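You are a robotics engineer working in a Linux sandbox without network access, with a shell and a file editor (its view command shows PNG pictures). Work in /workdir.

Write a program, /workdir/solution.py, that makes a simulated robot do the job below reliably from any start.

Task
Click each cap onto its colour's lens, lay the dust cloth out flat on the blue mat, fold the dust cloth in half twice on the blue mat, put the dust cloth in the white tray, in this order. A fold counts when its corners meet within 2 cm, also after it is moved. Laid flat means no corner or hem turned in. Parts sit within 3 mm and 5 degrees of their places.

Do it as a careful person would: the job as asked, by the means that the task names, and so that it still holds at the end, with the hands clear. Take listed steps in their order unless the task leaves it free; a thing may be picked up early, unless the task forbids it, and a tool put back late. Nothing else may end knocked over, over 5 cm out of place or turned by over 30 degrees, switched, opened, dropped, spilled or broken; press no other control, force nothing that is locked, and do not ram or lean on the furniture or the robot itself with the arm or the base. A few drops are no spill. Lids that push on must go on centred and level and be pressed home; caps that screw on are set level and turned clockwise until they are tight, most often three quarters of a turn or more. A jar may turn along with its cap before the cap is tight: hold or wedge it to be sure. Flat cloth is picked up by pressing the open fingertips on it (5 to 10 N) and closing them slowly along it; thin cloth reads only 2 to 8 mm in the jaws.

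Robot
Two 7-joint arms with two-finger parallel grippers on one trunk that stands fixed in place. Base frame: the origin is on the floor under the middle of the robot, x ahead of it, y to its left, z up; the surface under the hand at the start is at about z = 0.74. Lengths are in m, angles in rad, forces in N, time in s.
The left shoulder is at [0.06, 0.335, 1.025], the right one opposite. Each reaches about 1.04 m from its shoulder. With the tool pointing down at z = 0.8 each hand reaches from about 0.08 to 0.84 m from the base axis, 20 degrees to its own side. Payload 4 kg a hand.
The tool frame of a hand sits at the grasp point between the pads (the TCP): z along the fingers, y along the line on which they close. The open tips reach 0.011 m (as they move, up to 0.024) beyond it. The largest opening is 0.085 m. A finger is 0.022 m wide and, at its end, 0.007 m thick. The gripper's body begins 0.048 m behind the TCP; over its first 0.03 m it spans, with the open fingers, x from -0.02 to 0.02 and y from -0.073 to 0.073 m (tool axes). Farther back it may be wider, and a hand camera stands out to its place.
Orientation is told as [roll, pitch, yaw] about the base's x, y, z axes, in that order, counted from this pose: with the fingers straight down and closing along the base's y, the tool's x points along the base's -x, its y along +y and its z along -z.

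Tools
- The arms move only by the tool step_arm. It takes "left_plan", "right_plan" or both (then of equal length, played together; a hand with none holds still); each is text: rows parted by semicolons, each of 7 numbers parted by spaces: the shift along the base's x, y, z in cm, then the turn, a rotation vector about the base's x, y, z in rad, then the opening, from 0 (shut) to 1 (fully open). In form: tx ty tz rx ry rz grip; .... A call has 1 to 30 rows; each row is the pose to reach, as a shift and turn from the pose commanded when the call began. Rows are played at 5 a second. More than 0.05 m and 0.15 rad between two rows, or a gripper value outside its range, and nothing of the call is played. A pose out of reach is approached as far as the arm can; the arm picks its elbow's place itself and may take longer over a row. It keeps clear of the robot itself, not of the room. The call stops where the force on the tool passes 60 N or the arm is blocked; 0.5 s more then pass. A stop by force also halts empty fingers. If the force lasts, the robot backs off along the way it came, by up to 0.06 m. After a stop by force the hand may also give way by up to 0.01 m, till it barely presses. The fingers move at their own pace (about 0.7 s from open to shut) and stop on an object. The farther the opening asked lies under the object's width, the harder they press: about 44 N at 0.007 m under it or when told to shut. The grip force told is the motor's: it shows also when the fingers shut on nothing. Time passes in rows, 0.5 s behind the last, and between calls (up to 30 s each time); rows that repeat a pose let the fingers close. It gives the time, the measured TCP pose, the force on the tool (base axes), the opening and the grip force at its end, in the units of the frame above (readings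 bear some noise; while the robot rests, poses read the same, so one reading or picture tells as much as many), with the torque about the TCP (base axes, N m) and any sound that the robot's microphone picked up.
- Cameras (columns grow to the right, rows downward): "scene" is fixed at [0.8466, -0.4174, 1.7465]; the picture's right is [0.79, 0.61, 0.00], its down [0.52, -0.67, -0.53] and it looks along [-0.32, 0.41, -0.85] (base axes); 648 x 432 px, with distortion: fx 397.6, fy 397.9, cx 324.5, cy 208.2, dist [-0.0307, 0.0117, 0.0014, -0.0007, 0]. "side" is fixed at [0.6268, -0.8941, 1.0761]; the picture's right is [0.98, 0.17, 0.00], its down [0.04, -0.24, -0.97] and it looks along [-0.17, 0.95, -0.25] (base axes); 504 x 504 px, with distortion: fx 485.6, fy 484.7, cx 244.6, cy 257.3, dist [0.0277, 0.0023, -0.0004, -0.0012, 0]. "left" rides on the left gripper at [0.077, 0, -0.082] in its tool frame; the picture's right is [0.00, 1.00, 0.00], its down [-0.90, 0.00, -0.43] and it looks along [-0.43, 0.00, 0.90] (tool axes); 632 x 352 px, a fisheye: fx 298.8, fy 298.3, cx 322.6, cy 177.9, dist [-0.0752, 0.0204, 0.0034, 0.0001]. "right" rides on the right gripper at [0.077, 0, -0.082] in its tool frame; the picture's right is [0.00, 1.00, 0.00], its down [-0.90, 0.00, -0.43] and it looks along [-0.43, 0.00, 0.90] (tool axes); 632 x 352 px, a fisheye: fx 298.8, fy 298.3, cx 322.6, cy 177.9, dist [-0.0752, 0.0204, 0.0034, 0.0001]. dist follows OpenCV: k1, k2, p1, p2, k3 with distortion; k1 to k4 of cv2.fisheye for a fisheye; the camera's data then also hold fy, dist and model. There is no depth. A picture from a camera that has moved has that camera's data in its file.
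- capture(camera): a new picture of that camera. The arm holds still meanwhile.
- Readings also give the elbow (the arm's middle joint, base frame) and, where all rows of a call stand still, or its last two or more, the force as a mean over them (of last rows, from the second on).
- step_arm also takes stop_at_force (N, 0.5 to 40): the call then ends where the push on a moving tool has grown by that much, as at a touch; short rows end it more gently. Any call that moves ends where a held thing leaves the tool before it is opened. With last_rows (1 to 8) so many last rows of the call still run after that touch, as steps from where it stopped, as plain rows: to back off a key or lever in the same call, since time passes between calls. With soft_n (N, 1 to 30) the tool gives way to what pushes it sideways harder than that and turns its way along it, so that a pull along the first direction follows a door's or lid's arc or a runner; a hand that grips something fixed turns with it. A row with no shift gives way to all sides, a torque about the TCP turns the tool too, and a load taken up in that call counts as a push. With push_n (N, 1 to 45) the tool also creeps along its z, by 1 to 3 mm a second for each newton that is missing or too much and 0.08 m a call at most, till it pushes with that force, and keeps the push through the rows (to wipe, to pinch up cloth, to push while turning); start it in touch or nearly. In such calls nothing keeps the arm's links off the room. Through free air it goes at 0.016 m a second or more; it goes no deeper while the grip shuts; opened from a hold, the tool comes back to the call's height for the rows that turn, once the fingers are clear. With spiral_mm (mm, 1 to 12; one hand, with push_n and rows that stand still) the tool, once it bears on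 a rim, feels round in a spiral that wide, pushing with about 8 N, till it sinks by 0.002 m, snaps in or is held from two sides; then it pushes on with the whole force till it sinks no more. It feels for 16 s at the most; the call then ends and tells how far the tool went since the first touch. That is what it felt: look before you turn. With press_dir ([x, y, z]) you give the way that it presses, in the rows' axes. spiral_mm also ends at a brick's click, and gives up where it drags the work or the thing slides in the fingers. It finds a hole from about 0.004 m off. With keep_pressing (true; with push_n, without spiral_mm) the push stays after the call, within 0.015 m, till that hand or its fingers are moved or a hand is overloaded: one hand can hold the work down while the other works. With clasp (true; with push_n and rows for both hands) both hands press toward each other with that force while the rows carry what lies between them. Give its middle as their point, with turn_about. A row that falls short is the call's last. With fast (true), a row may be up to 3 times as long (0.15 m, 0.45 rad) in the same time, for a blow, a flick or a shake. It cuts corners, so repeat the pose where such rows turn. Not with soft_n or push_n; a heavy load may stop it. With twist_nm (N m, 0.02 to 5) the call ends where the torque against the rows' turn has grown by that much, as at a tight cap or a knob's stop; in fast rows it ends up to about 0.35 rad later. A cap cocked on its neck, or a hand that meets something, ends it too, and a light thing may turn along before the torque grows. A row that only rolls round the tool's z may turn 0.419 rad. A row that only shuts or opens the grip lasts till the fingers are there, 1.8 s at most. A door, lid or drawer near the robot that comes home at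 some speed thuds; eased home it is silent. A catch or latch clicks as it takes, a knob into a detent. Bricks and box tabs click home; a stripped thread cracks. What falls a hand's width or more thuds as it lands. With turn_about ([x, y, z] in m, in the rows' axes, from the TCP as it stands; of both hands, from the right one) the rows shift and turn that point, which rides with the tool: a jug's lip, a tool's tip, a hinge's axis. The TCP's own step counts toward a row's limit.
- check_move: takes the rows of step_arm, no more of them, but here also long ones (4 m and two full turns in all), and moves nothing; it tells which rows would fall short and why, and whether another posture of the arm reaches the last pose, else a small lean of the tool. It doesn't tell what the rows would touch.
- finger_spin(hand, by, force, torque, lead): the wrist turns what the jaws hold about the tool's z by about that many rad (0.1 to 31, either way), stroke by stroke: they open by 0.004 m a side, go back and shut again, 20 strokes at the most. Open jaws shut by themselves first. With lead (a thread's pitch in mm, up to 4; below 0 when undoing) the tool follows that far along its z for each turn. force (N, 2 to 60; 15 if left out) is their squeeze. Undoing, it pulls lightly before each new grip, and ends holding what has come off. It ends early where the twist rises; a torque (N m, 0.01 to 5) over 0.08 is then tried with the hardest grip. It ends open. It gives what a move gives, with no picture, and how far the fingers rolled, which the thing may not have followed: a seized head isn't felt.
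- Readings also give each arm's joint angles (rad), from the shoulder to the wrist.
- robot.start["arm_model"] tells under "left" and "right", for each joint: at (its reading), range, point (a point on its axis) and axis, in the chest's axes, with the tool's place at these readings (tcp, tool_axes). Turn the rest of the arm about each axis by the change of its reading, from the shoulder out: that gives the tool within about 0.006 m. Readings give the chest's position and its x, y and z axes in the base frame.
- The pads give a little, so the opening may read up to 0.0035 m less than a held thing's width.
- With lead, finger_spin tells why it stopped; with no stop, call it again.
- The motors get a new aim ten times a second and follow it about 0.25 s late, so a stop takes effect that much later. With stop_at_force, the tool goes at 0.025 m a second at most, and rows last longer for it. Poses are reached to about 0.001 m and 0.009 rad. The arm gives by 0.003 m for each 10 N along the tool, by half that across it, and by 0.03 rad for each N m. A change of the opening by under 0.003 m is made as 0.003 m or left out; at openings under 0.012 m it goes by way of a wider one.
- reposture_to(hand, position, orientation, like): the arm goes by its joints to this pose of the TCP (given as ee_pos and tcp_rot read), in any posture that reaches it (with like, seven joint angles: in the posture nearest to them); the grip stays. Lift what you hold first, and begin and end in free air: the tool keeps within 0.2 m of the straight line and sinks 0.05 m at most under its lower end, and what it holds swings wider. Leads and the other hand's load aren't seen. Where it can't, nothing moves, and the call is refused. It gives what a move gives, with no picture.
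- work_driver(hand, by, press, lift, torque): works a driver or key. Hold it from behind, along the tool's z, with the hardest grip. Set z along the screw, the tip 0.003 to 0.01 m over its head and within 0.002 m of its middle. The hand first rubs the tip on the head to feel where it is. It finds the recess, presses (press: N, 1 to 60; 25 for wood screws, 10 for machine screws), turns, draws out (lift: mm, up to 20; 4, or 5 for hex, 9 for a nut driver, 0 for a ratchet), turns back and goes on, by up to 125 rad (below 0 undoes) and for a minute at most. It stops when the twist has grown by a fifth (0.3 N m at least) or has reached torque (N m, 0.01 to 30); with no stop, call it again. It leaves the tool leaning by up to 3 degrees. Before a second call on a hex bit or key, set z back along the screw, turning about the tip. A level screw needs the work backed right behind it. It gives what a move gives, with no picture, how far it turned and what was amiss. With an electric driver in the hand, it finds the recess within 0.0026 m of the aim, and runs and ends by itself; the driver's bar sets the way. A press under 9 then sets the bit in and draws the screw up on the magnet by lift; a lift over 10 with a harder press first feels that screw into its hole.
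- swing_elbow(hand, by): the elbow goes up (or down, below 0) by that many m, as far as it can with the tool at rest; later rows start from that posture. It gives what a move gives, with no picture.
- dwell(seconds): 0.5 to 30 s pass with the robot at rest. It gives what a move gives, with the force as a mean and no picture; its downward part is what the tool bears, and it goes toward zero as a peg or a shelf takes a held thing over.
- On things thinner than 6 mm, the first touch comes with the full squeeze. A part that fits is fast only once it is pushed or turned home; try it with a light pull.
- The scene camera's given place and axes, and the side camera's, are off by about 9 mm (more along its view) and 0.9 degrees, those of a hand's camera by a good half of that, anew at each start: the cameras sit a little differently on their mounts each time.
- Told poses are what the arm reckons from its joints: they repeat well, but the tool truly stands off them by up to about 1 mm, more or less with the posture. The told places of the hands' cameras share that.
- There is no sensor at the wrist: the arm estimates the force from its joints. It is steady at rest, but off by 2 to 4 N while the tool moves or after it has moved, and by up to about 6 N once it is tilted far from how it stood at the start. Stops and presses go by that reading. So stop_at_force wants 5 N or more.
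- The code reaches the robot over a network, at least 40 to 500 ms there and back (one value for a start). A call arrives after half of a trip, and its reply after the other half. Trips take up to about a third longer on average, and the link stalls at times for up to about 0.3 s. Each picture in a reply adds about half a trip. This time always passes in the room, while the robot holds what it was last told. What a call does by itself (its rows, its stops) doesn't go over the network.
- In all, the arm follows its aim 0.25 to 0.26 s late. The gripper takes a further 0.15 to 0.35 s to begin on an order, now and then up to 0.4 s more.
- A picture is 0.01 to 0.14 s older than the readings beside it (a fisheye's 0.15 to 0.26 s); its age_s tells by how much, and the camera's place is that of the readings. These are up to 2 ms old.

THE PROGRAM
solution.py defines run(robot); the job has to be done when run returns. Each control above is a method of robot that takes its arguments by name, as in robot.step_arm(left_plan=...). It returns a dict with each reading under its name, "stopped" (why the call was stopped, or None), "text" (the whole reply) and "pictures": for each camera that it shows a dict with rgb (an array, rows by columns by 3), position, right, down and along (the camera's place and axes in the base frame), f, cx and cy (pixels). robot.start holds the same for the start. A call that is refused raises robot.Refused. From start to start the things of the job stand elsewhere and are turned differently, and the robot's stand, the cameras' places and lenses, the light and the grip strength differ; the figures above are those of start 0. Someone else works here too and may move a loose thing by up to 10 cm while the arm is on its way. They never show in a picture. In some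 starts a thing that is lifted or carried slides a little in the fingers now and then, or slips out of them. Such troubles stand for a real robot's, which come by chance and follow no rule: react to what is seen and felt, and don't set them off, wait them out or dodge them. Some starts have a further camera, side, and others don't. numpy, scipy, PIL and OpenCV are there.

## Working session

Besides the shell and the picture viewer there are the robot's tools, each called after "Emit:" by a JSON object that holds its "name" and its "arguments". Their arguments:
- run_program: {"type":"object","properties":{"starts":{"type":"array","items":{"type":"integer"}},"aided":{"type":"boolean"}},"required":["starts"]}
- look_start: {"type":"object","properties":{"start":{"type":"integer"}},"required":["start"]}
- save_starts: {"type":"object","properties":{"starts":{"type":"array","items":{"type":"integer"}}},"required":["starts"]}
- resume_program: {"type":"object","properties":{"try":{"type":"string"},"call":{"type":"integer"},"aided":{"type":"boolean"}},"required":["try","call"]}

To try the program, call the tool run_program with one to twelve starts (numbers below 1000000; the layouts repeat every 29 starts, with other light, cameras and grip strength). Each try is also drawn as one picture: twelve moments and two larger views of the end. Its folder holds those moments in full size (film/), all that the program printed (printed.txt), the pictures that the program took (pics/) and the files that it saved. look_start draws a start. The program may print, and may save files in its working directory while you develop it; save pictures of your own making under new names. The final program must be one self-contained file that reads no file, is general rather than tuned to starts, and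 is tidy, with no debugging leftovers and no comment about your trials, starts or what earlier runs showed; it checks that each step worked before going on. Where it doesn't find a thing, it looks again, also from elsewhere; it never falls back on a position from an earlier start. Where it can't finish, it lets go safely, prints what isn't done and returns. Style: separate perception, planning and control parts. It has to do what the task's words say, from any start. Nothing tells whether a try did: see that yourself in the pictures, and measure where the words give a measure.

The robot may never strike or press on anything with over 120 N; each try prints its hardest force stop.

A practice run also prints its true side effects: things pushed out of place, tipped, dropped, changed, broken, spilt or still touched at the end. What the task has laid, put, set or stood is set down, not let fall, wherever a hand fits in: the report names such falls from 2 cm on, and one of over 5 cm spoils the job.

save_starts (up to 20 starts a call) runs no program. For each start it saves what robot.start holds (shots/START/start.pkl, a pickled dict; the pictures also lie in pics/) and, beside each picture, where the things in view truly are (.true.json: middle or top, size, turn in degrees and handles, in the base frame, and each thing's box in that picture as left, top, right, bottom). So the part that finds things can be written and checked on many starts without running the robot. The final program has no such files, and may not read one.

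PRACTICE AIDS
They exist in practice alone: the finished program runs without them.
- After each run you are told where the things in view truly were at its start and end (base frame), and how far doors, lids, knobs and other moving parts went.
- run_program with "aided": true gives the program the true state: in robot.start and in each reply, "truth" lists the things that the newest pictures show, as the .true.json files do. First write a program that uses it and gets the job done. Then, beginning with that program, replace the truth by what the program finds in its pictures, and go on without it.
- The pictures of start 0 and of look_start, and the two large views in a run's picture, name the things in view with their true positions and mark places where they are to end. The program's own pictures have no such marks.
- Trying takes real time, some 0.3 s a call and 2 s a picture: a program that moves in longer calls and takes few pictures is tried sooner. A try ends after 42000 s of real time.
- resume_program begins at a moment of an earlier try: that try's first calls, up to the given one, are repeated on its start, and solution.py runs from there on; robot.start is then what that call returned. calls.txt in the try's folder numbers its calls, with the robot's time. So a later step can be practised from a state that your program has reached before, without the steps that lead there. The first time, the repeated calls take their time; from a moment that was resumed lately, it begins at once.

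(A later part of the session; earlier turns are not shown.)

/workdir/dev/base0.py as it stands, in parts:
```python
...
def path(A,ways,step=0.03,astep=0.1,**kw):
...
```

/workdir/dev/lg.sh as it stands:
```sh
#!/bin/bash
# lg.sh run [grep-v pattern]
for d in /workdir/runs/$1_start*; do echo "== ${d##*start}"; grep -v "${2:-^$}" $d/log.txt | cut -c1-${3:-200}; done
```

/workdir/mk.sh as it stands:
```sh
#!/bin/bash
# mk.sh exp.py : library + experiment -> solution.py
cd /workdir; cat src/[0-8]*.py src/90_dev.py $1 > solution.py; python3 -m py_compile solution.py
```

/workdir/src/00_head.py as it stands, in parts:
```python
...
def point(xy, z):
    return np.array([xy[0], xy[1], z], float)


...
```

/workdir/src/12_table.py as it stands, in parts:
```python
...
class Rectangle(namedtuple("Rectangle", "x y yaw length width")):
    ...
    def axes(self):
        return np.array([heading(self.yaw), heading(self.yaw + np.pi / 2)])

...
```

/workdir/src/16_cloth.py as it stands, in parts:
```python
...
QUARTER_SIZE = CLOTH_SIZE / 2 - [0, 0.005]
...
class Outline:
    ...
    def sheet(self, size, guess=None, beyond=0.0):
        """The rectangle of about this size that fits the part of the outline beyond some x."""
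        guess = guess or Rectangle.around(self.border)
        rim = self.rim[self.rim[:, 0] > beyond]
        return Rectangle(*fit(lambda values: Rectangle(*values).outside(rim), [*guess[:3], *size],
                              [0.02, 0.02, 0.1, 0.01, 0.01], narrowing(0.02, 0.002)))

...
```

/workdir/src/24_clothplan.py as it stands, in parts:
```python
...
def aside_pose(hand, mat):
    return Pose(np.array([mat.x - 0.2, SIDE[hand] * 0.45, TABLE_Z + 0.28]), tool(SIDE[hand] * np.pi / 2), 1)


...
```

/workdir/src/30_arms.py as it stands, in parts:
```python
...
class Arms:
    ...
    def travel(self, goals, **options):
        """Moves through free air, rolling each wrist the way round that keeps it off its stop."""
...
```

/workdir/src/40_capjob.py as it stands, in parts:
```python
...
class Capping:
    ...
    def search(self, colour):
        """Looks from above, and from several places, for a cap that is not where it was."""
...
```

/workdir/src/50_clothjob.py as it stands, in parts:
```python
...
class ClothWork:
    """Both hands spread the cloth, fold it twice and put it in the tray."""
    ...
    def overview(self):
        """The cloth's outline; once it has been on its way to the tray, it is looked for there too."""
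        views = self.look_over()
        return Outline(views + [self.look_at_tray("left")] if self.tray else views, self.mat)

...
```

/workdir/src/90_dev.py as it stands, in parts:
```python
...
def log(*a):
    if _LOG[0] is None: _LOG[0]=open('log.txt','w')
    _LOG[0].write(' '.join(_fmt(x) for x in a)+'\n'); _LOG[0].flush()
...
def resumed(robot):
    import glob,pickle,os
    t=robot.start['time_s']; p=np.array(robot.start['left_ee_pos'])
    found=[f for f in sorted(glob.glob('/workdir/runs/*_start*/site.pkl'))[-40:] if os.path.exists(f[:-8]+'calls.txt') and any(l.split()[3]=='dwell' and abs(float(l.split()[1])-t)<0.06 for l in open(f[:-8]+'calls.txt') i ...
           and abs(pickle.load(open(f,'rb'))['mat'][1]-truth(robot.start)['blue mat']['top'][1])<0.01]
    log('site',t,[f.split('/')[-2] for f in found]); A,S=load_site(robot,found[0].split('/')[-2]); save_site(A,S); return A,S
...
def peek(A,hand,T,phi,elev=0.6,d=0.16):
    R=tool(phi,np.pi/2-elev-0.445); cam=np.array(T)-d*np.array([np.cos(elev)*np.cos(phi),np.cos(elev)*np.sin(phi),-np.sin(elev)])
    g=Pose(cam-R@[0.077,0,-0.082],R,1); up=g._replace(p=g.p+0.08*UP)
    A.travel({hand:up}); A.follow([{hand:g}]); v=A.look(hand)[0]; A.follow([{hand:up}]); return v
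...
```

```bash
cd /workdir; dev/lg.sh 086 " corner\| pinch\|spread\|laid\|slide\|overview\|flat?\| off " 220
```

```text
== 0
VARIANT 5 0.0080
 CLOTH half t137 [497 -126 744] [403 154 732] 21:3 30:2 open 0.51 top 0.768
half [535 44 375 198 299] True ([-0.7 1.4] [-1.8 -1.3 0.1 2.2 3.1] 531)
 scoop overhang 0.0315 (r c1 w2.3 [-17.5 0.9 -13.9])
  landed [-6.8 -5.9] [18.5 1.4] [18.3 5.8] [-5.9 -6.3]
    (r c2 w2.3 [-15.1 -0.2 -16.1])
  F8 [-6.4 -5.0] [18.5 1.4] [18.3 5.8] [-4.5 -5.8]
  F9 [-6.3 -7.2] [-2.7 5.5] [-6.1 12.5] [-4.9 -6.7]
  F-0 [-4.4 -8.0] [0.3 -2.5] [1.8 3.4] [-3.5 -8.4]
  F-1 [-4.4 -8.0] [-0.2 -1.1] [1.3 4.7] [-4.4 -8.0]
folded [543 -35 520 197 147] area 1.018 True ([-1.6 2.6] [-3.2 -1.6 0.1 4.9 10.8] 508)
  STEP t=205.3  (right hand out of reach, approached as far as the arm can: row 4 (row 4: joint 5, 7 at its end (1 is at the shoulder); short by 0.006 m and 0.087 rad) right joints [-0.063, 0.365, 0.026, 1.45, 3.054, -1.
TROUBLE an arm could not go on
 CLOTH then t205 [495 -141 744] [496 -133 748] 10:9 20:15 21:6 30:2 31:8 32:14 open 0.27 top 0.776
  STEP t=206.7  (right joints [-0.068, 0.346, 0.03, 1.33, 3.056, -1.473, 3.058]) r [0.5138, -0.3459, 1.0794] F[1.3, -1.2, 1.3] w0.0853
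straighten 219.1000 [-0.979, 0.55, -1.127, 1.531, 0.501, 1.379, 1.389]
straighten 222.9000 [-0.983, 0.553, -1.138, 1.534, 0.51, 1.382, 1.375]
DONE False
== 11
VARIANT 4 0.0020
 CLOTH half t122 [497 -126 743] [405 153 727] 21:7 30:4 open 0.52 top 0.767
half [533 43 374 197 298] True ([-1.8 -0.0] [-1.1 -0.9 0.0 2.5 3.8] 511)
 scoop overhang 0.0323 (r c1 w2.3 [-16.0 0.1 -14.3])
  landed [-4.7 1.2] [21 3.4] [22 9.7] [-7.2 -2.1]
    (r c1 w2.7 [-18.3 0.2 -13.6])
  F10 [-4.7 1.2] [21 4.7] [21 11.0] [-7.2 -2.1]
  F18 [-3.3 -0.5] [2.6 5.7] [-2.5 14.3] [-4.8 -4.2]
  F-2 [5.4 -3.0] [-0.1 -0.7] [5.0 3.7] [3.9 -6.7]
  F-2 [5.4 -3.0] [-1.0 -0.3] [5.0 3.7] [3.9 -6.7]
folded [554 -31 454 196 148] area 1.007 False ([-2.6 4.5] [-6.6 -2.0 0.3 8.6 13.5] 619)
TROUBLE the second fold is askew
 CLOTH then t175 [502 -133 743] [495 -133 751] 10:11 20:8 21:8 30:4 31:10 32:11 open 0.26 top 0.785
straighten 181.7000 [-0.983, 0.557, -1.131, 1.529, 0.503, 1.382, 1.384]
straighten 184.8000 [-0.981, 0.55, -1.133, 1.536, 0.506, 1.377, 1.379]
DONE False
== 13
VARIANT 6 0.0020
 CLOTH half t142 [498 -135 744] [401 148 722] 21:3 30:5 open 0.52 top 0.770
half [532 42 402 199 301] True ([0.4 2.6] [-1.9 -1.6 0.0 1.4 2.3] 504)
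 scoop overhang 0.0363 (r c1 w2.3 [-13.5 0.6 -18.5])
  landed [-5.4 -14.4] [23 6.2] [23 12.0] [-0.8 -12.4]
    (r c2 w2.9 [-10.6 -1.0 -21])
  F19 [-5.4 -14.4] [24 5.7] [24 11.5] [-0.8 -12.4]
  F14 [-9.9 -14.1] [-7.0 8.6] [-8.4 14.1] [-4.9 -13.5]
  F-0 [-3.3 -16.7] [4.6 -25] [7.9 -23] [1.6 -16.2]
  F1 [-3.3 -16.7] [4.6 -25] [7.9 -23] [1.6 -16.2]
folded [540 -41 669 198 151] area 1.065 False ([-1.5 6.9] [-5.0 -1.0 0.2 7.3 14.6] 777)
TROUBLE the second fold is askew
 CLOTH then t196 [502 -155 744] [513 -158 748] 10:12 20:13 21:4 30:5 31:10 32:10 open 0.28 top 0.766
straighten 202.9000 [-0.986, 0.552, -1.14, 1.538, 0.51, 1.375, 1.374]
straighten 207.1000 [-0.984, 0.555, -1.14, 1.534, 0.508, 1.381, 1.374]
DONE False
== 17
VARIANT 9 0.0080
 CLOTH half t135 [500 -131 743] [401 147 731] 21:2 30:2 open 0.52 top 0.769
half [535 43 384 199 300] True ([-0.4 1.6] [-1.4 -1.0 0.0 2.3 3.3] 506)
 scoop overhang 0.0322 (r c1 w2.7 [-12.1 0.4 -16.3])
  landed [-13.1 -15.6] [18.8 9.0] [18.2 12.5] [-12.7 -14.7]
    (r c1 w3.2 [-13.1 -0.6 -15.7])
  F8 [-12.2 -16.0] [19.4 7.7] [18.7 11.2] [-11.8 -15.1]
  F7 [-9.9 -15.8] [-3.2 10.6] [-2.3 10.2] [-9.9 -15.8]
  F-1 [-8.1 -16.6] [-2.5 -0.5] [1.3 3.3] [-8.1 -16.6]
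  F-0 [-8.1 -16.6] [-2.5 -0.5] [1.3 3.3] [-8.1 -16.6]
folded [550 -41 495 200 149] area 1.025 True ([0.9 4.9] [-8.1 -1.9 -0.1 1.4 4.7] 483)
  STEP t=195.0  (right hand out of reach, approached as far as the arm can: row 4 (row 4: joint 5, 7 at its end (1 is at the shoulder); short by 0.007 m and 0.087 rad) right joints [-0.049, 0.36, 0.037, 1.452, 3.06, -1.3
TROUBLE an arm could not go on
 CLOTH then t195 [496 -150 744] [495 -133 748] 10:17 20:22 21:5 30:1 31:17 32:22 open 0.26 top 0.774
  STEP t=196.2  (right joints [-0.052, 0.34, 0.042, 1.337, 3.061, -1.468, 3.058]) r [0.5133, -0.3454, 1.079] F[-1.0, -1.5, 0.9] w0.0852
straighten 206.7000 [-0.981, 0.546, -1.122, 1.536, 0.497, 1.37, 1.386]
straighten 210.6000 [-0.979, 0.557, -1.134, 1.529, 0.508, 1.386, 1.375]
DONE False
== 21
VARIANT 8 0.0020
 CLOTH half t129 [502 -134 744] [405 140 721] 21:8 30:2 open 0.52 top 0.769
half [535 39 403 198 301] True ([-1.2 2.5] [-2.5 -1.1 0.0 2.1 2.9] 511)
 scoop overhang 0.0337 (r c1 w2.8 [-12.5 0.1 -19.3])
  landed [-2.6 4.2] [20 9.4] [19.9 13.0] [-3.3 1.1]
    (r c2 w3.1 [-10.1 -0.2 -20])
  F15 [-2.6 4.2] [21 8.9] [21 12.5] [-1.9 1.5]
  F10 [-4.7 0.8] [-7.3 8.1] [-9.5 8.3] [-3.9 -2.0]
  F-2 [0.7 -0.0] [-5.5 1.3] [-3.8 0.3] [0.9 -3.6]
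  F-2 [0.7 -0.0] [-5.5 1.3] [-3.8 0.3] [0.9 -3.6]
folded [545 -29 579 202 150] area 1.063 True ([2.7 5.9] [-3.0 -1.7 0.3 6.2 12.5] 797)
tray left [629 381 28 265 215] 1.0000 None
   before [-6.1 1.6] [-4.4 0.5] [0.0 -3.6] max 9 w85.1
tray left [629 381 26 265 215] 0.5833 None
tray left [629 381 29 265 216] 1.0000 None
   stowed [21 -12.6] [-0.1 -4.0] [1.8 -6.1] max 25 w84.8
in tray -0.0230
folded [627 387 -31 200 148] area 1.010 True ([1.2 4.1] [-6.9 -3.6 0.0 4.1 6.9] 502)
DONE True
== 4
VARIANT 3 0.0080
 CLOTH half t146 [502 -173 744] [403 109 726] 21:5 30:4 open 0.52 top 0.768
half [535 2.1 399 198 299] True ([-1.1 0.6] [-1.6 -1.2 0.0 2.0 2.4] 488)
 scoop overhang 0.0351 (r c2 w2.5 [-13.4 -0.7 -19.1])
  landed [-13.3 -14.0] [23 5.8] [23 11.2] [-12.1 -11.3]
    (r c2 w2.8 [-10.9 -0.2 -19.3])
  F8 [-13.3 -14.0] [22 6.2] [21 12.0] [-12.1 -11.3]
  F7 [-12.0 -13.5] [-0.3 7.5] [-0.9 11.1] [-10.8 -10.8]
  F0 [-11.1 -13.9] [0.4 -0.5] [2.0 5.4] [-9.0 -11.6]
  F0 [-11.1 -13.9] [-0.5 -0.1] [1.5 6.7] [-9.0 -11.6]
folded [552 -79 492 198 150] area 1.028 True ([-1.4 6.0] [-4.1 -2.1 0.1 3.9 6.8] 722)
tray left [590 329 -83 264 214] 1.0000 None
   before [11.6 13.1] [14.0 19.7] [2.3 2.2] max 25 w85.3
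TROUBLE the fingers missed the crease
 CLOTH then t221 [494 -185 743] [500 -173 750] 10:15 20:21 21:7 30:4 31:12 32:17 open 0.26 top 0.780
straighten 227.0000 [-0.983, 0.557, -1.141, 1.536, 0.513, 1.384, 1.372]
straighten 234.0000 [-0.988, 0.555, -1.14, 1.536, 0.504, 1.379, 1.379]
DONE False
== 6
VARIANT 2 0.0020
 CLOTH half t132 [500 -222 744] [401 55 727] 21:1 30:2 open 0.52 top 0.769
half [535 -51 386 198 300] True ([-1.2 1.7] [-1.5 -1.1 0.0 2.0 2.8] 491)
 scoop overhang 0.0332 (r c1 w3.0 [-14.1 1.1 -19.4])
  landed [-3.4 -9.8] [21 4.3] [19.8 9.3] [-0.4 -12.7]
    (r c2 w3.0 [-12.1 -0.9 -19.3])
  F15 [-3.4 -9.8] [20 3.5] [20 7.9] [1.0 -12.3]
  F17 [-4.7 -8.0] [-8.2 12.3] [-7.3 14.1] [-1.6 -10.8]
  F-2 [0.6 -10.9] [2.1 -16.3] [6.7 -25] [4.5 -14.2]
  F-1 [0.6 -10.9] [2.1 -16.3] [6.7 -25] [4.5 -14.2]
folded [548 -132 597 198 158] area 1.096 False ([-0.8 13.9] [-4.8 -2.7 0.1 3.4 13.5] 781)
TROUBLE the second fold is askew
 CLOTH then t188 [507 -239 744] [511 -243 748] 10:7 20:15 21:10 30:5 31:5 32:11 open 0.28 top 0.765
straighten 206.2000 [-0.991, 0.56, -1.152, 1.536, 0.515, 1.382, 1.365]
straighten 210.5000 [-0.983, 0.555, -1.136, 1.531, 0.508, 1.384, 1.381]
DONE False
== 8
VARIANT 7 0.0080
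 CLOTH half t127 [501 -132 744] [401 145 724] 21:4 30:1 open 0.52 top 0.769
half [533 40 410 197 300] True ([-1.7 1.7] [-1.4 -1.1 0.1 2.2 2.9] 518)
 scoop overhang 0.0368 (r c1 w2.3 [-14.2 0.1 -19.2])
  landed [-7.5 -4.4] [31 5.6] [30 7.8] [-5.9 -6.7]
    (r c1 w2.9 [-16.4 -0.1 -18.7])
  F5 [-8.5 -4.2] [30 6.8] [28 8.1] [-5.7 -5.7]
  F6 [-9.1 -7.1] [2.4 -0.2] [3.2 3.8] [-5.3 -8.9]
  F-3 [-5.3 -8.9] [12.9 -31] [21 -36] [-1.6 -10.6]
  F-2 [-5.3 -8.9] [12.9 -31] [21 -36] [-1.6 -10.6]
folded [576 -72 335 195 158] area 1.099 False ([-4.4 14.4] [-11.6 -1.4 0.1 7.4 10.9] 511)
TROUBLE the second fold is askew
 CLOTH then t182 [499 -149 744] [521 -167 743] 10:28 20:38 21:10 30:4 31:25 32:34 open 0.29 top 0.765
straighten 189.3000 [-0.981, 0.557, -1.138, 1.527, 0.508, 1.386, 1.377]
straighten 200.2000 [-0.983, 0.559, -1.14, 1.531, 0.511, 1.382, 1.375]
DONE False
```

```bash
cd /workdir; cat dev/lib.py; ls runs/086_start8/pics | tail -20; tail -30 runs/086_start8/calls.txt | cut -c1-150
```

```text
import sys,glob,json,pickle; sys.path.insert(0,'/workdir/dev'); sys.path.insert(0,'/workdir')
from cam import load; from layouts import things; from montage import montage
for _f in sorted(glob.glob('/workdir/src/[0-8]*.py')): exec(compile(open(_f).read(),_f,'exec'))
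def files(r,call):
    """pictures taken by the captures that follow this dwell call"""
    r='/workdir/runs/'+r; L=[l.split() for l in open(r+'/calls.txt') if len(l.split())>3 and l.split()[0].isdigit()]
    caps=[int(l[0]) for l in L if l[3]=='capture']; fs=[f for f in sorted(glob.glob(r+'/pics/*.png')) if not f.split('/')[-1].startswith('000')]
    caps=caps[len(caps)-len(fs):]; out=[]; k=call+1
    while k in caps: out.append(fs[caps.index(k)]); k+=1
    return out
def views(r,call):
    d=pickle.load(open(f'/workdir/runs/{r}/site.pkl','rb'))
    return [View(load(f),d['mounts'][f.split('_')[-1][:-4]]) for f in files(r,call)],Rectangle(*d['mat'])
def dwells(r):
    return [(int(l.split()[0]),float(l.split()[1])) for l in open(f'/workdir/runs/{r}/calls.txt') if len(l.split())>3 and l.split()[3]=='dwell']
def at(r,t): return min(dwells(r),key=lambda d:abs(d[1]-t))[0]
def crop(v,xy,h,size=330,z=0.748):
    P=v.project(np.array([[xy[0]+i*h,xy[1]+j*h,z] for i in(-1,1) for j in(-1,1)])); c=v.project(np.array([xy[0],xy[1],z])); n=int(np.ptp(P,axis=0).max())
    return cv2.resize(cv2.getRectSubPix(v.rgb[:,:,::-1].copy(),(n,n),tuple(map(float,c))),(size,size),interpolation=cv2.INTER_CUBIC)
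092_right.json
092_right.png
103_left.json
103_left.png
104_right.json
104_right.png
108_right.json
108_right.png
111_right.json
111_right.png
114_right.json
114_right.png
118_right.json
118_right.png
121_right.json
121_right.png
126_left.json
126_left.png
127_right.json
127_right.png
77 142.9 s step_arm
78 149.8 s step_arm
79 152.8 s step_arm
80 153.9 s dwell
81 154.2 s capture
82 154.4 s capture
83 157.7 s step_arm
84 158.8 s dwell
85 159.0 s capture
86 159.9 s step_arm
87 161.0 s dwell
88 161.2 s capture
89 166.0 s step_arm
90 167.1 s dwell
91 167.3 s capture
92 168.6 s step_arm
93 169.7 s dwell
94 169.8 s capture
95 172.3 s step_arm
96 173.4 s dwell
97 173.6 s capture
98 174.8 s step_arm
99 180.7 s step_arm
100 181.8 s dwell
101 182.0 s capture
102 182.2 s capture
103 183.8 s step_arm
104 185.1 s step_arm
105 189.3 s reposture_to
106 200.2 s reposture_to
```

```bash
cd /workdir; cat src/00_head.py src/10_see.py src/16_cloth.py src/20_kin.py
```

```text
"""Caps the lenses, spreads the dust cloth, folds it twice and puts it in the tray."""
import re
from collections import namedtuple
from contextlib import suppress

import cv2
import numpy as np
from scipy import ndimage
from scipy.spatial.transform import Rotation

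HANDS = ("left", "right")
UP = np.array([0.0, 0.0, 1.0])
TABLE_Z = 0.74
MAT_Z = 0.742

DEBUG = {}  # DEV
Pose = namedtuple("Pose", "p R grip")


class Trouble(Exception):
    """A step did not go as planned."""


def unit(v):
    v = np.asarray(v, float)
    return v / np.linalg.norm(v)


def heading(angle):
    return np.array([np.cos(angle), np.sin(angle)])


def azimuth(v):
    return float(np.arctan2(v[1], v[0]))


def wrap(angle, period=2 * np.pi):
    return (angle + period / 2) % period - period / 2


def point(xy, z):
    return np.array([xy[0], xy[1], z], float)


def turn(vector):
    return Rotation.from_rotvec(vector).as_matrix()


def turn_between(first, second):
    return Rotation.from_matrix(second @ first.T).as_rotvec()


def fit(errors, guess, spread, tolerances):
    """Least squares that ignores outliers; each value is expected within its spread of the guess."""
    guess, spread = np.array(guess, float), np.array(spread, float)
    values = guess.copy()
    for tolerance in tolerances:
        error = errors(values)
        slopes = np.column_stack([(errors(values + step) - error) * 100 for step in np.diag(spread) / 100])
        weighted = slopes.T * (0.1 * tolerance ** 2 / (tolerance ** 2 + error ** 2) ** 2)
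        values -= spread * np.linalg.solve(weighted @ slopes + np.eye(len(values)),
                                           weighted @ error + (values - guess) / spread)
    return values


def narrowing(first, last, steps=12):
    return [*np.geomspace(first, last, steps), last, last]


# ---------------------------------------------------------------------------
# Perception: cameras
# ---------------------------------------------------------------------------

# Hue range in degrees, least saturation, least brightness, and the RGB weights that bring it out.
PAINTS = {
    "purple": (250, 310, 0.16, 0.2, (0, -1, 1)),
    "red": (340, 372, 0.25, 0.25, (1, -1.3, 0.3)),
    "yellow": (43, 72, 0.36, 0.4, (0, 1, -1)),
    "green": (100, 170, 0.18, 0.15, (-1, 1, 0)),
    "blue": (205, 235, 0.44, 0.3, (-1, 0, 1)),
    "mat": (195, 245, 0.14, 0.15, (-1, 0, 1)),
    "table": (26, 100, 0.03, 0.42, (1, 0, -1)),
    "cloth": (-10, 48, 0.46, 0.2, (1, -0.2, -0.8)),
    "warm": (-25, 62, 0.18, 0.2, (1, -0.2, -0.8)),
}
CAP_COLOURS = ("purple", "red", "yellow", "green", "blue")


class View:
    """A picture and its camera, whose told place is corrected by a mount (shift and turn)."""

    def __init__(self, picture, mount):
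        self.rgb = picture["rgb"]  # DEV
        self.smooth = cv2.GaussianBlur(np.float32(picture["rgb"]) / 255, (0, 0), 0.6)
        self.hsv = cv2.cvtColor(self.smooth, cv2.COLOR_RGB2HSV)
        self.mount = mount
        self.told_place = np.array(picture["position"], float)
        self.told_axes = Rotation.from_matrix(np.array([picture[k] for k in ("right", "down", "along")]).T).as_matrix()
        self.focal = np.array([picture["f"], picture.get("fy", picture["f"])])
        self.middle = np.array([picture["cx"], picture["cy"]])
        self.matrix = np.array([[self.focal[0], 0, self.middle[0]], [0, self.focal[1], self.middle[1]], [0, 0, 1]])
        self.fisheye = picture.get("model") == "fisheye"
        self.dist = np.array(picture.get("dist", [0] * 5), float)
        value = self.hsv[..., 2]
        self.brightness = value / np.percentile(np.append(value[self.paint("table")], 0.6), 60)

    def frame(self, mount=None):
        mount = self.mount if mount is None else mount
        return self.told_place + self.told_axes @ mount[:3], self.told_axes @ turn(mount[3:])

    def bearings(self, pixels):
        """Unit rays through pixels, in the camera's own axes."""
        undistort = cv2.fisheye.undistortPoints if self.fisheye else cv2.undistortPoints
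        flat = undistort(np.asarray(pixels, float).reshape(-1, 1, 2), self.matrix, self.dist).reshape(-1, 2)
        rays = np.column_stack([flat, np.ones(len(flat))])
        return rays / np.linalg.norm(rays, axis=1, keepdims=True)

    def on_level(self, bearings, z, mount=None):
        """Where rays meet the level z."""
        place, axes = self.frame(mount)
        rays = bearings @ axes.T
        return place[:2] + rays[:, :2] * ((z - place[2]) / np.minimum(rays[:, 2:], -0.02))

    def project(self, points):
        place, axes = self.frame()
        x, y, z = np.moveaxis((np.asarray(points, float) - place) @ axes, -1, 0)
        k = self.dist
        if self.fisheye:
            radius = np.maximum(np.hypot(x, y), 1e-9)
            angle = np.minimum(np.arctan2(radius, z), 1.5)
            scale = angle * np.polyval([*k[::-1], 1], angle ** 2) / radius
            x, y = x * scale, y * scale
        else:
            x, y = x / np.maximum(z, 1e-3), y / np.maximum(z, 1e-3)
            r2 = x * x + y * y
            scale = np.polyval([k[4], k[1], k[0], 1], r2)
            x, y = (x * scale + 2 * k[2] * x * y + k[3] * (r2 + 2 * x * x),
                    y * scale + 2 * k[3] * x * y + k[2] * (r2 + 2 * y * y))
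        return np.stack([x, y], -1) * self.focal + self.middle

    def paint(self, name):
        """The pixels of a named colour."""
        low, high, saturation, brightness, _ = PAINTS[name]
        hue = (self.hsv[..., 0] - low) % 360
        return (hue <= high - low) & (self.hsv[..., 1] >= saturation) & (self.hsv[..., 2] >= brightness)

    def edges(self, name):
        """The edges of a named colour, to a fraction of a pixel."""
        return edges(self.smooth @ np.float32(PAINTS[name][4]))


def edges(level, contrast=0.08):
    """Where an image passes the middle between its highs and lows nearby."""
    window = np.ones((7, 7), np.uint8)
    high, low = cv2.dilate(level, window), cv2.erode(level, window)
    level = level - (high + low) / 2
    found = []
    for step in ((0, 1), (1, 0)):
        ahead = np.roll(level, np.negative(step), (0, 1))
        crossing = (level * ahead < 0) & (high - low > contrast) & (np.abs(level - ahead) > 0.1 * (high - low))
        rows, columns = np.nonzero(crossing[:-1, :-1])
        share = level[rows, columns] / (level[rows, columns] - ahead[rows, columns])
        found.append(np.column_stack([columns + share * step[1], rows + share * step[0]]))
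    return np.vstack(found)



# ---------------------------------------------------------------------------
# Perception: the cloth
# ---------------------------------------------------------------------------

CLOTH_SIZE = np.array([0.398, 0.298])
HALF_SIZE = CLOTH_SIZE / [2, 1]
QUARTER_SIZE = CLOTH_SIZE / 2 - [0, 0.005]
FOLD_PLAY = 0.013
# A corner of an outline: the azimuths of its edges, counter-clockwise ahead and behind, and how far from square it is.
Corner = namedtuple("Corner", "xy ahead behind flaw")


def cloth_and_bare(view, mat):
    """The pixels that show the cloth, and those that show what it lies on. On the mat, all that is warm is cloth."""
    rows, columns = view.hsv.shape[:2]
    coarse = view.on_level(view.bearings(np.mgrid[2:columns:4, 2:rows:4].T), MAT_Z)
    on_mat = cv2.resize(mat.outside(coarse).reshape(-1, (columns + 1) // 4), (columns, rows)) < -0.006
    blue = view.paint("mat")
    lit = view.hsv[..., 2] > 0.7 * np.median(np.append(view.hsv[..., 2][blue & on_mat], 0.4))
    table = view.paint("table") & (view.hsv[..., 1] < 0.33) & ~on_mat
    return view.paint("cloth") | view.paint("warm") & on_mat & lit, (blue | table) & lit


def cloth_rim(view, mat):
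    """The exact points where a view shows the cloth ending on what it lies on."""
    cloth, bare = cloth_and_bare(view, mat)
    pixels = view.edges("cloth")
    pixels = pixels[within(grown(cloth, 3) & grown(bare, 4), pixels)]
    return view.on_level(view.bearings(pixels), MAT_Z + 0.002) if len(pixels) else np.zeros((0, 2))


def to_middle(rim, xy, outward):
    """The way from a place near an edge of the cloth, along that edge, to its middle; None where its ends do not show."""
    axes = Rectangle(0, 0, outward, 0, 0).axes
    out, along = axes @ (rim - xy).T
    ends = [along[(np.abs(out + 0.012) < 0.016) & (way * along > 0.08)] for way in (1, -1)]
    DEBUG["ends"] = [np.median(end) for end in ends if len(end)]  # DEV
    return axes[1] * np.mean([np.median(end) for end in ends]) if min(map(len, ends)) > 5 else None


def outermost(view, near, outward):
    """The corner of the lying cloth near a place that juts out farthest in a direction, seen from that side."""
    pixels = np.argwhere(grown(grown(view.paint("cloth"), -2), 2))[:, ::-1]
    xy = view.on_level(view.bearings(pixels), MAT_Z + 0.003) if len(pixels) else np.zeros((0, 2))
    xy = xy[np.linalg.norm(xy - near, axis=1) < 0.05]
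    if len(xy) < 200:
        raise Trouble("a corner of the lower half is not in sight")
    return xy[np.argsort(xy @ outward)[-5:]].mean(0)


class Outline:
    """The cloth's outline from above, as some views agree on it."""

    def __init__(self, views, mat):
        self.mat = mat
        self.chart = chart = Chart(mat.middle - [0.36, 0.42], mat.middle + [0.26, 0.62], 0.002)
        drawn = np.max([chart.draw(view, np.dstack(cloth_and_bare(view, mat)), MAT_Z) for view in views], 0)
        found = patches(grown(grown((drawn[..., 0] > 0.3) & (drawn[..., 1] < 0.8), -1), 1), 1500)
        if not found:
            raise Trouble("the cloth is not in sight")
        self.mask = ndimage.binary_fill_holes(grown(grown(found[0], 2), -2))
        self.area = self.mask.sum() * chart.cell ** 2
        self.depths = chart.cell * np.where(self.mask, ndimage.distance_transform_edt(self.mask) - 0.5,
                                            0.5 - ndimage.distance_transform_edt(~self.mask))
        cells = max(cv2.findContours(np.uint8(self.mask), cv2.RETR_EXTERNAL, cv2.CHAIN_APPROX_NONE)[0], key=len)
        self.border = evenly(chart.place(cells[:, 0, ::-1]), chart.cell)
        rim = np.vstack([cloth_rim(view, mat) for view in views])
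        self.rim = rim[np.abs(self.depth(rim)) < 0.005]

    def depth(self, xy):
        """How far points lie inside the outline; below 0 outside."""
        charted = np.clip(xy, self.chart.xy[1, 1], self.chart.xy[-2, -2])
        return self.chart.read(self.depths, charted) - np.linalg.norm(xy - charted, axis=-1)

    def corners(self):
        """The outline's points that may be corners of the cloth, in counter-clockwise order."""
        ahead, behind = (np.roll(self.border, shift, 0) - self.border for shift in (-10, 10))
        angles = (np.arctan2(*behind.T[::-1]) - np.arctan2(*ahead.T[::-1])) % (2 * np.pi)
        sharpest = (angles == ndimage.minimum_filter1d(angles, 17, mode="wrap")) & (angles < 2.25)
        found = []
        for index in np.nonzero(sharpest)[0]:
            sides = [line_through(self.border[(index + way * np.arange(3, 15)) % len(angles)]) for way in (1, -1)]
            (first, ahead, bent), (second, behind, more_bent) = sides
            share = np.linalg.lstsq(np.array([ahead, -behind]).T, second - first, rcond=None)[0][0]
            xy = first + share * ahead
            if np.linalg.norm(xy - self.border[index]) > 0.008:
                xy = self.border[index]
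            skew = abs(wrap(azimuth(behind) - azimuth(ahead) - np.pi / 2))
            found.append(Corner(xy, azimuth(ahead), azimuth(behind), skew + 200 * (bent + more_bent)))
        return found

    def sheet(self, size, guess=None, beyond=0.0):
        """The rectangle of about this size that fits the part of the outline beyond some x."""
        guess = guess or Rectangle.around(self.border)
        rim = self.rim[self.rim[:, 0] > beyond]
        return Rectangle(*fit(lambda values: Rectangle(*values).outside(rim), [*guess[:3], *size],
                              [0.02, 0.02, 0.1, 0.01, 0.01], narrowing(0.02, 0.002)))

    def corner_near(self, xy, radius, flaw=9.0):
        """The squarest corner near a place, or None."""
        near = [corner for corner in self.corners() if np.linalg.norm(corner.xy - xy) < radius and corner.flaw < flaw]
        return min(near, key=lambda corner: corner.flaw, default=None)

    def least_spans(self, corners):
        """The least length and the least width between facing points of the edges that join four corners."""
        count = len(self.border)
        ends = [np.linalg.norm(self.border - xy, axis=1).argmin() for xy in corners]
        sides = [self.border[np.int32(first + np.linspace(0.04, 0.96, 24) * ((last - first) % count)) % count]
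                 for first, last in zip(ends, np.roll(ends, -1))]
        return np.array([np.linalg.norm(sides[k] - sides[k + 2][::-1], axis=1).min() for k in (1, 0)])

    def flat_corners(self):
        """The cloth's corners if it lies flat on the mat, lengthwise, with nothing turned in; else None."""
        corners = [self.corner_near(xy, 0.025, 0.55) for xy in self.sheet(CLOTH_SIZE).corners]
        DEBUG["flat"] = ["%.2f" % k.flaw if k else "-" for k in corners]  # DEV
        if None in corners:
            return None
        corners = np.array([corner.xy for corner in corners])
        DEBUG["flat"] += [self.least_spans(corners), self.mat.outside(corners).max()]  # DEV
        flat = np.all(self.least_spans(corners) > CLOTH_SIZE - [0.008, 0.012]) and self.mat.outside(corners).max() < 0.002
        return corners if flat else None

    def fits(self, sheet, size, beyond=0.0):
        """Whether a sheet fitted to the outline has the size that it should, and nothing juts out from it."""
        off = sheet.outside(self.rim[self.rim[:, 0] > beyond])
        DEBUG["fits"] = (np.array(sheet[3:]) - size, np.percentile(off, [2, 10, 50, 90, 98]), len(off))  # DEV
        return np.all(np.abs(sheet[3:] - size) < FOLD_PLAY) and np.percentile(off, 98) < FOLD_PLAY

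    def matches(self, view, xy, radius):
        """Whether a later view, also one from close by, shows the cloth round a place as it was."""
        cloth, bare = (mask[::4, ::4].ravel() for mask in cloth_and_bare(view, self.mat))
        rays = view.bearings(np.argwhere(np.ones(view.hsv[::4, ::4, 0].shape))[:, ::-1] * 4)
        depths = [self.depth(view.on_level(rays, MAT_Z + height)) for height in (0, 0.01, 0.02, 0.03)]
        near = np.linalg.norm(view.on_level(rays, MAT_Z) - xy, axis=1) < radius
        wrong = cloth & (np.max(depths, 0) < -0.007) | bare & (depths[0] > 0.007)
        DEBUG["match"] = "%.3f" % ((wrong & near).sum() / ((cloth | bare) & near).sum())  # DEV
        return (wrong & near).sum() < 0.03 * ((cloth | bare) & near).sum()


def evenly(loop, spacing):
    """A closed line smoothed, turned counter-clockwise and evenly spaced."""
    loop = ndimage.gaussian_filter1d(loop, 1, axis=0, mode="wrap")
    if cv2.contourArea(np.float32(loop), oriented=True) < 0:
        loop = loop[::-1]
    loop = np.vstack([loop, loop[:1]])
    way = np.append(0, np.cumsum(np.linalg.norm(np.diff(loop, axis=0), axis=1)))
    return np.column_stack([np.interp(np.arange(0, way[-1], spacing), way, values) for values in loop.T])


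def line_through(points):
    """The middle of some points, their direction from the first to the last, and their scatter across it."""
    middle = points.mean(0)
    _, spreads, (way, _) = np.linalg.svd(points - middle)
    return middle, way * np.sign(way @ (points[-1] - points[0])), spreads[1] / np.sqrt(len(points))

# ---------------------------------------------------------------------------
# Planning: hand poses
# ---------------------------------------------------------------------------

TOOL_DOWN = np.diag([-1.0, 1.0, -1.0])
SHOULDER = {"left": np.array([0.06, 0.335, 1.025]), "right": np.array([0.06, -0.335, 1.025])}
UPPER_ARM, FOREARM = 0.42, 0.315
WRIST_BACK = 0.309
WRIST_NEAREST, WRIST_REACH, WRIST_FARTHEST = 0.252, 0.718, 0.731
WRIST_SLACK = 0.2
TIP_AHEAD = 0.024
FINGER_HALF_WIDTH = 0.011
FULL_OPENING = 0.085
# Balls (x, y, z, radius) in the tool frame that enclose a hand, its camera and its wrist.
HAND_BALLS = np.array([
    [0, 0, 0.008, 0.016], [0, 0.035, -0.035, 0.022], [0, -0.035, -0.035, 0.022],
    [0, 0.045, -0.07, 0.022], [0, -0.045, -0.07, 0.022], [0, 0, -0.11, 0.042],
    [0, 0, -0.16, 0.042], [0, 0, -0.21, 0.042], [0, 0, -0.26, 0.046], [0, 0, -0.309, 0.058],
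    [0.085, 0, -0.098, 0.024], [0.058, 0.03, -0.155, 0.025], [0.058, -0.03, -0.155, 0.025],
    [-0.04, 0, -0.11, 0.026]])


def tool(yaw, tilt=0.0):
    """Tool axes at a yaw; a positive tilt points the fingers away from the camera's side."""
    return turn(yaw * UP) @ turn([0, -tilt, 0]) @ TOOL_DOWN


def leaned(R, toward, angle):
    """The axes R leaned so that the fingers point toward an azimuth."""
    return turn(angle * np.array([np.sin(toward), -np.cos(toward), 0])) @ R


def wrist_distance(hand, tcp, R):
    return np.linalg.norm(tcp - WRIST_BACK * R[:, 2] - SHOULDER[hand])


def in_reach(hand, tips, R, limit=WRIST_REACH):
    """R, leaned about the fingertips as little as the arm's reach demands."""
    axis = unit(np.cross(R[:, 2], tips - SHOULDER[hand]))
    for angle in np.arange(0, 1.6, 0.01) * np.sign(wrist_distance(hand, tips - TIP_AHEAD * R[:, 2], R) - 0.5):
        leaning = turn(angle * axis) @ R
        if WRIST_NEAREST <= wrist_distance(hand, tips - TIP_AHEAD * leaning[:, 2], leaning) <= limit:
            break
    return leaning


def tip_ahead(grip):
    """How far the fingertips reach beyond the TCP at an opening."""
    return TIP_AHEAD - 0.013 * grip ** 2


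def tips_of(pose):
    return pose.p + TIP_AHEAD * pose.R[:, 2]


def tips_at(hand, xy, height, R, grip=0.0, floor=MAT_Z, limit=WRIST_REACH):
    """The pose with the shut fingertips over xy, their lowest edge at a height over the floor."""
    R = in_reach(hand, point(xy, floor + height), R, limit)
    edge = FINGER_HALF_WIDTH * abs(R[2, 0]) + 0.007 * abs(R[2, 1])
    return Pose(point(xy, floor + height + edge) - TIP_AHEAD * R[:, 2], R, grip)


def reachable(hand, pose):
    """A pose, leaned about the fingertips where the arm could not take it otherwise."""
    R = in_reach(hand, tips_of(pose), pose.R, WRIST_FARTHEST)
    return Pose(tips_of(pose) - TIP_AHEAD * R[:, 2], R, pose.grip)


def balls(pose):
    return pose.p + HAND_BALLS[:, :3] @ pose.R.T


def hand_gap(first, second):
    """The clearance between two hands."""
    apart = np.linalg.norm(balls(first)[:, None] - balls(second)[None], axis=2)
    return float((apart - HAND_BALLS[:, 3, None] - HAND_BALLS[None, :, 3]).min())


def swing_and_roll(first, second):
    """The turn that aligns two tools' fingers, and the roll about the fingers that then remains."""
    axis = np.cross(first[:, 2], second[:, 2])
    swing = axis * np.arctan2(np.linalg.norm(axis), first[:, 2] @ second[:, 2]) / max(np.linalg.norm(axis), 1e-9)
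    rest = (turn(swing) @ first).T @ second
    return swing, float(np.arctan2(rest[1, 0], rest[0, 0]))


def rows_between(first, second, step, roll=None):
    """How many rows a move takes, so that none goes farther than a step or turns too much."""
    swing, shortest = swing_and_roll(first.R, second.R)
    angle = np.hypot(np.linalg.norm(swing), shortest if roll is None else roll)
    return int(np.ceil(max(np.linalg.norm(second.p - first.p) / step, angle / 0.14, 1)))


def between(first, second, share, roll=None):
    swing, shortest = swing_and_roll(first.R, second.R)
    R = turn(share * swing) @ first.R @ turn(share * (shortest if roll is None else roll) * UP)
    return Pose(first.p + share * (second.p - first.p), R, second.grip)


def winding(hand, pose):
    """How far a pose rolls the wrist from its stop (0 to 2 pi), where the camera faces the raised elbow."""
    wrist = pose.p - WRIST_BACK * pose.R[:, 2]
    way = unit(wrist - SHOULDER[hand])
    span = min(np.linalg.norm(wrist - SHOULDER[hand]), UPPER_ARM + FOREARM)
    along = (UPPER_ARM ** 2 - FOREARM ** 2 + span ** 2) / (2 * span)
    elbow = SHOULDER[hand] + along * way + np.sqrt(max(UPPER_ARM ** 2 - along ** 2, 0)) * unit(UP - way * way[2])
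    return -azimuth((elbow - wrist) @ pose.R) % (2 * np.pi)
```

```bash
cd /workdir; cat > /tmp/m.py <<'E'
import sys; sys.path.insert(0,'/workdir/dev')
from lib import *
import sys
ims=[]
for s in (8,11,13,21):
    r=f'086_start{s}'
    L=[l.split() for l in open(f'runs/{r}/calls.txt') if len(l.split())>3]
    fs=sorted(glob.glob(f'runs/{r}/pics/*.png'))
    # find the run of five right pics
    names=[f.split('_')[-1][:-4] for f in fs]
    k=max(i for i in range(len(fs)-5) if names[i:i+6]==['right']*6)
    ims+= [cv2.resize(cv2.imread(f),(474,264)) for f in (fs[k+1],fs[k+3],fs[k+4],fs[k+6])]
cv2.imwrite('v/m.png',np.vstack([np.hstack(ims[i:i+4]) for i in range(0,16,4)]))
E
python3 /tmp/m.py
```

```text
(no output)
```

View /workdir/v/m.png

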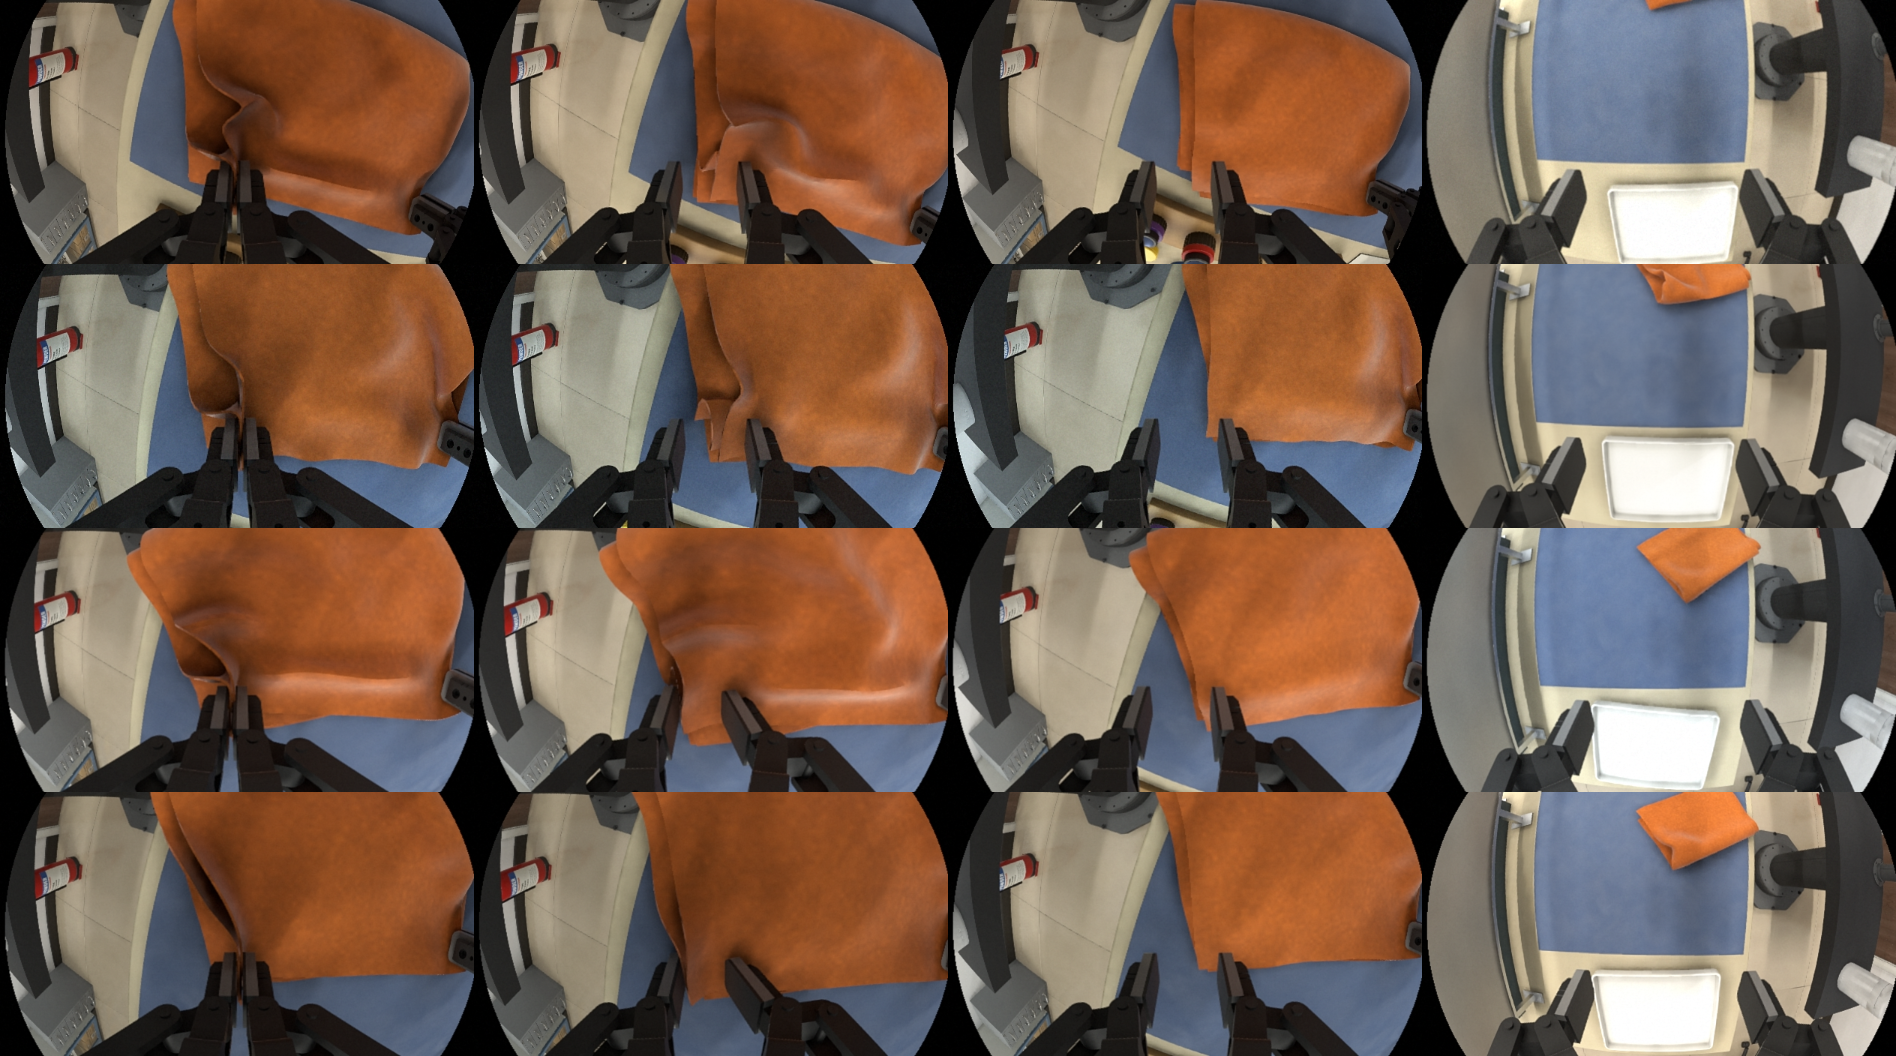

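```bash
cd /workdir; python3 - <<'E'
import glob,re
for f in sorted(glob.glob('runs/0[6-8]*_start*/log.txt')):
    out=[]
    for l in open(f):
        if 'CLOTH' in l and '10:' in l and '32:' in l:
            m=re.search(r'open ([\d.]+) top ([\d.]+)',l); g=dict((a,int(b)) for a,b in re.findall(r'(\d\d):(\d+)',l))
            if float(m[1])<0.33: out.append('%s %d/%d top%s'%(l.split()[1],g['10'],g['32'],m[2][2:]))
    if out: print(f.split('/')[1],' | '.join(out[:4]))
E
```

```text
060_start3 flipped 48/47 top775 | released 64/56 top773 | overview 60/54 top769
061_start3 flipped 28/24 top774 | overview 33/46 top768
062_start3 flipped 27/25 top775 | overview 39/39 top772
063_start3 overview 29/37 top772
064_start3 overview 20/20 top776
065_start3 overview 13/12 top770
066_start3 overview 17/16 top785
067_start3 overview 7/2 top767
068_start3 overview 9/7 top768
070_start3 overview 9/7 top768 | carried 13/11 top827 | stowed 14/13 top771
071_start3 overview 9/7 top768 | carried 21/18 top841 | stowed 20/18 top784
072_start0 overview 17/7 top771 | then 17/7 top771
072_start10 overview 7/5 top769 | then 7/5 top769 | overview 7/5 top769 | overview 71/47 top797
072_start2 overview 12/12 top773 | then 12/12 top773 | overview 12/12 top773
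072_start4 overview 19/9 top775 | then 19/9 top775 | overview 19/9 top775 | then 22/5 top774
072_start5 overview 14/13 top772 | then 14/13 top772 | overview 14/13 top772
072_start6 then 10/8 top781
074_start13 overview 6/2 top774 | stowed 7/2 top775
074_start17 overview 11/9 top787 | stowed 11/5 top790
074_start21 overview 22/25 top775 | stowed 30/52 top770 | then 30/52 top770 | overview 30/52 top770
074_start4 overview 10/22 top773 | stowed 15/46 top775 | then 15/46 top775 | overview 15/46 top775
074_start6 overview 7/21 top775 | stowed 22/20 top777
076_start4 overview 51/48 top774 | stowed 51/47 top780
077_start6 overview 9/18 top779 | stowed 48/28 top780
078_start21 overview 15/18 top773 | stowed 12/43 top770
079_start13 overview 6/2 top774
080_start17 overview 11/9 top787
081_start13 overview 6/2 top774 | overview 8/3 top777 | overview 9/2 top776
082_start21 overview 15/18 top773 | overview 9/12 top769 | overview 20/41 top769
084_start6 overview 30/28 top787 | overview 30/28 top787
085_start8 overview 29/28 top773 | overview 29/28 top773
086_start0 overview 9/14 top776 | then 9/14 top776
086_start11 overview 11/11 top785 | then 11/11 top785
086_start13 overview 12/10 top766 | then 12/10 top766
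086_start17 overview 17/22 top774 | then 17/22 top774
086_start21 overview 7/6 top772
086_start4 overview 19/21 top779 | then 15/17 top780
086_start6 overview 7/11 top765 | then 7/11 top765
086_start8 overview 28/34 top765 | then 28/34 top765
```

```bash
cd /workdir; for s in 11 13 0 17; do echo $s; grep dwell runs/086_start$s/calls.txt | tail -8 | tr '\n' ';'; echo; done; cat > exp/r11.py <<'E'
def run(robot):
    try:
        A,S=resumed(robot); W=ClothWork(A,S)
        o=W.overview(); q=o.sheet(QUARTER_SIZE); log(np.array(q))
        A.travel({'right':aside_pose('right',S.mat)})
        b=q.middle+q.axes[1]*(q.width/2-0.02)
        peek(A,'left',point(b-0.05*q.axes[0],0.75),q.yaw,0.45,0.2)
        peek(A,'left',point(b,0.75),q.yaw-np.pi/2,0.6,0.2)
    except Exception as e:
        import traceback; log('CRASH',traceback.format_exc()[-600:])
E
./mk.sh exp/r11.py
```

```text
11
72 121.7 s dwell;80 149.1 s dwell;84 153.3 s dwell;87 155.3 s dwell;90 160.7 s dwell;93 163.1 s dwell;96 166.5 s dwell;100 174.6 s dwell;
13
81 141.9 s dwell;89 169.5 s dwell;93 174.2 s dwell;96 176.3 s dwell;99 182.0 s dwell;102 184.3 s dwell;105 187.5 s dwell;109 195.7 s dwell;
0
72 137.2 s dwell;80 165.3 s dwell;84 170.7 s dwell;87 173.4 s dwell;90 179.0 s dwell;93 182.0 s dwell;96 186.7 s dwell;100 195.8 s dwell;
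17
84 135.0 s dwell;92 161.6 s dwell;96 166.0 s dwell;99 168.1 s dwell;102 172.9 s dwell;105 175.3 s dwell;108 178.5 s dwell;112 186.7 s dwell;
```

Emit:
{"name": "resume_program", "arguments": {"try": "086_start11", "call": 100, "aided": true}}

```text
start 11: the program ran to its end; ended at 197 s after 16 calls; force stops 0; side effects: none; picture: runs/087_start11/film.png
truly, at the start (base frame, m): purple lens cap middle [0.668, -0.382, 0.746], turned -58.0 degrees; red lens cap middle [0.583, -0.361, 0.746], turned -135.0 degrees; yellow lens cap middle [0.457, -0.303, 0.746], turned 86.0 degrees; green lens cap middle [0.515, -0.344, 0.746], turned 5.0 degrees; blue lens cap middle [0.478, -0.424, 0.746], turned -132.0 degrees; dust cloth middle [0.643, 0.032, 0.751], its own corners [[0.534, -0.18, 0.743], [0.676, -0.097, 0.743], [0.76, 0.236, 0.761], [0.631, 0.159, 0.743]], 38% lying open; blue mat top [0.675, 0.04, 0.742], turned -90.0 degrees; white tray top [0.603, 0.418, 0.744], turned -91.0 degrees; chamber cover middle [0.58, -0.52, 0.757], turned -90.0 degrees; scrap tray middle [0.72, -0.52, 0.751], turned -90.0 degrees; white tray middle [0.603, 0.418, 0.755], turned -91.0 degrees
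truly, at the end (base frame, m): purple lens cap middle [0.668, -0.382, 0.746], turned -58.0 degrees; red lens cap middle [0.583, -0.361, 0.746], turned -135.0 degrees; yellow lens cap middle [0.457, -0.303, 0.746], turned 86.0 degrees; green lens cap middle [0.515, -0.344, 0.746], turned 5.0 degrees; blue lens cap middle [0.478, -0.424, 0.746], turned -132.0 degrees; dust cloth middle [0.556, -0.04, 0.749], its own corners [[0.502, -0.133, 0.743], [0.495, -0.133, 0.751], [0.499, -0.127, 0.748], [0.502, -0.137, 0.745]], 26% lying open; blue mat top [0.675, 0.04, 0.742], turned -90.0 degrees; white tray top [0.603, 0.418, 0.744], turned -91.0 degrees; chamber cover middle [0.58, -0.52, 0.757], turned -90.0 degrees; scrap tray middle [0.72, -0.52, 0.751], turned -90.0 degrees; white tray middle [0.603, 0.418, 0.755], turned -91.0 degrees
```

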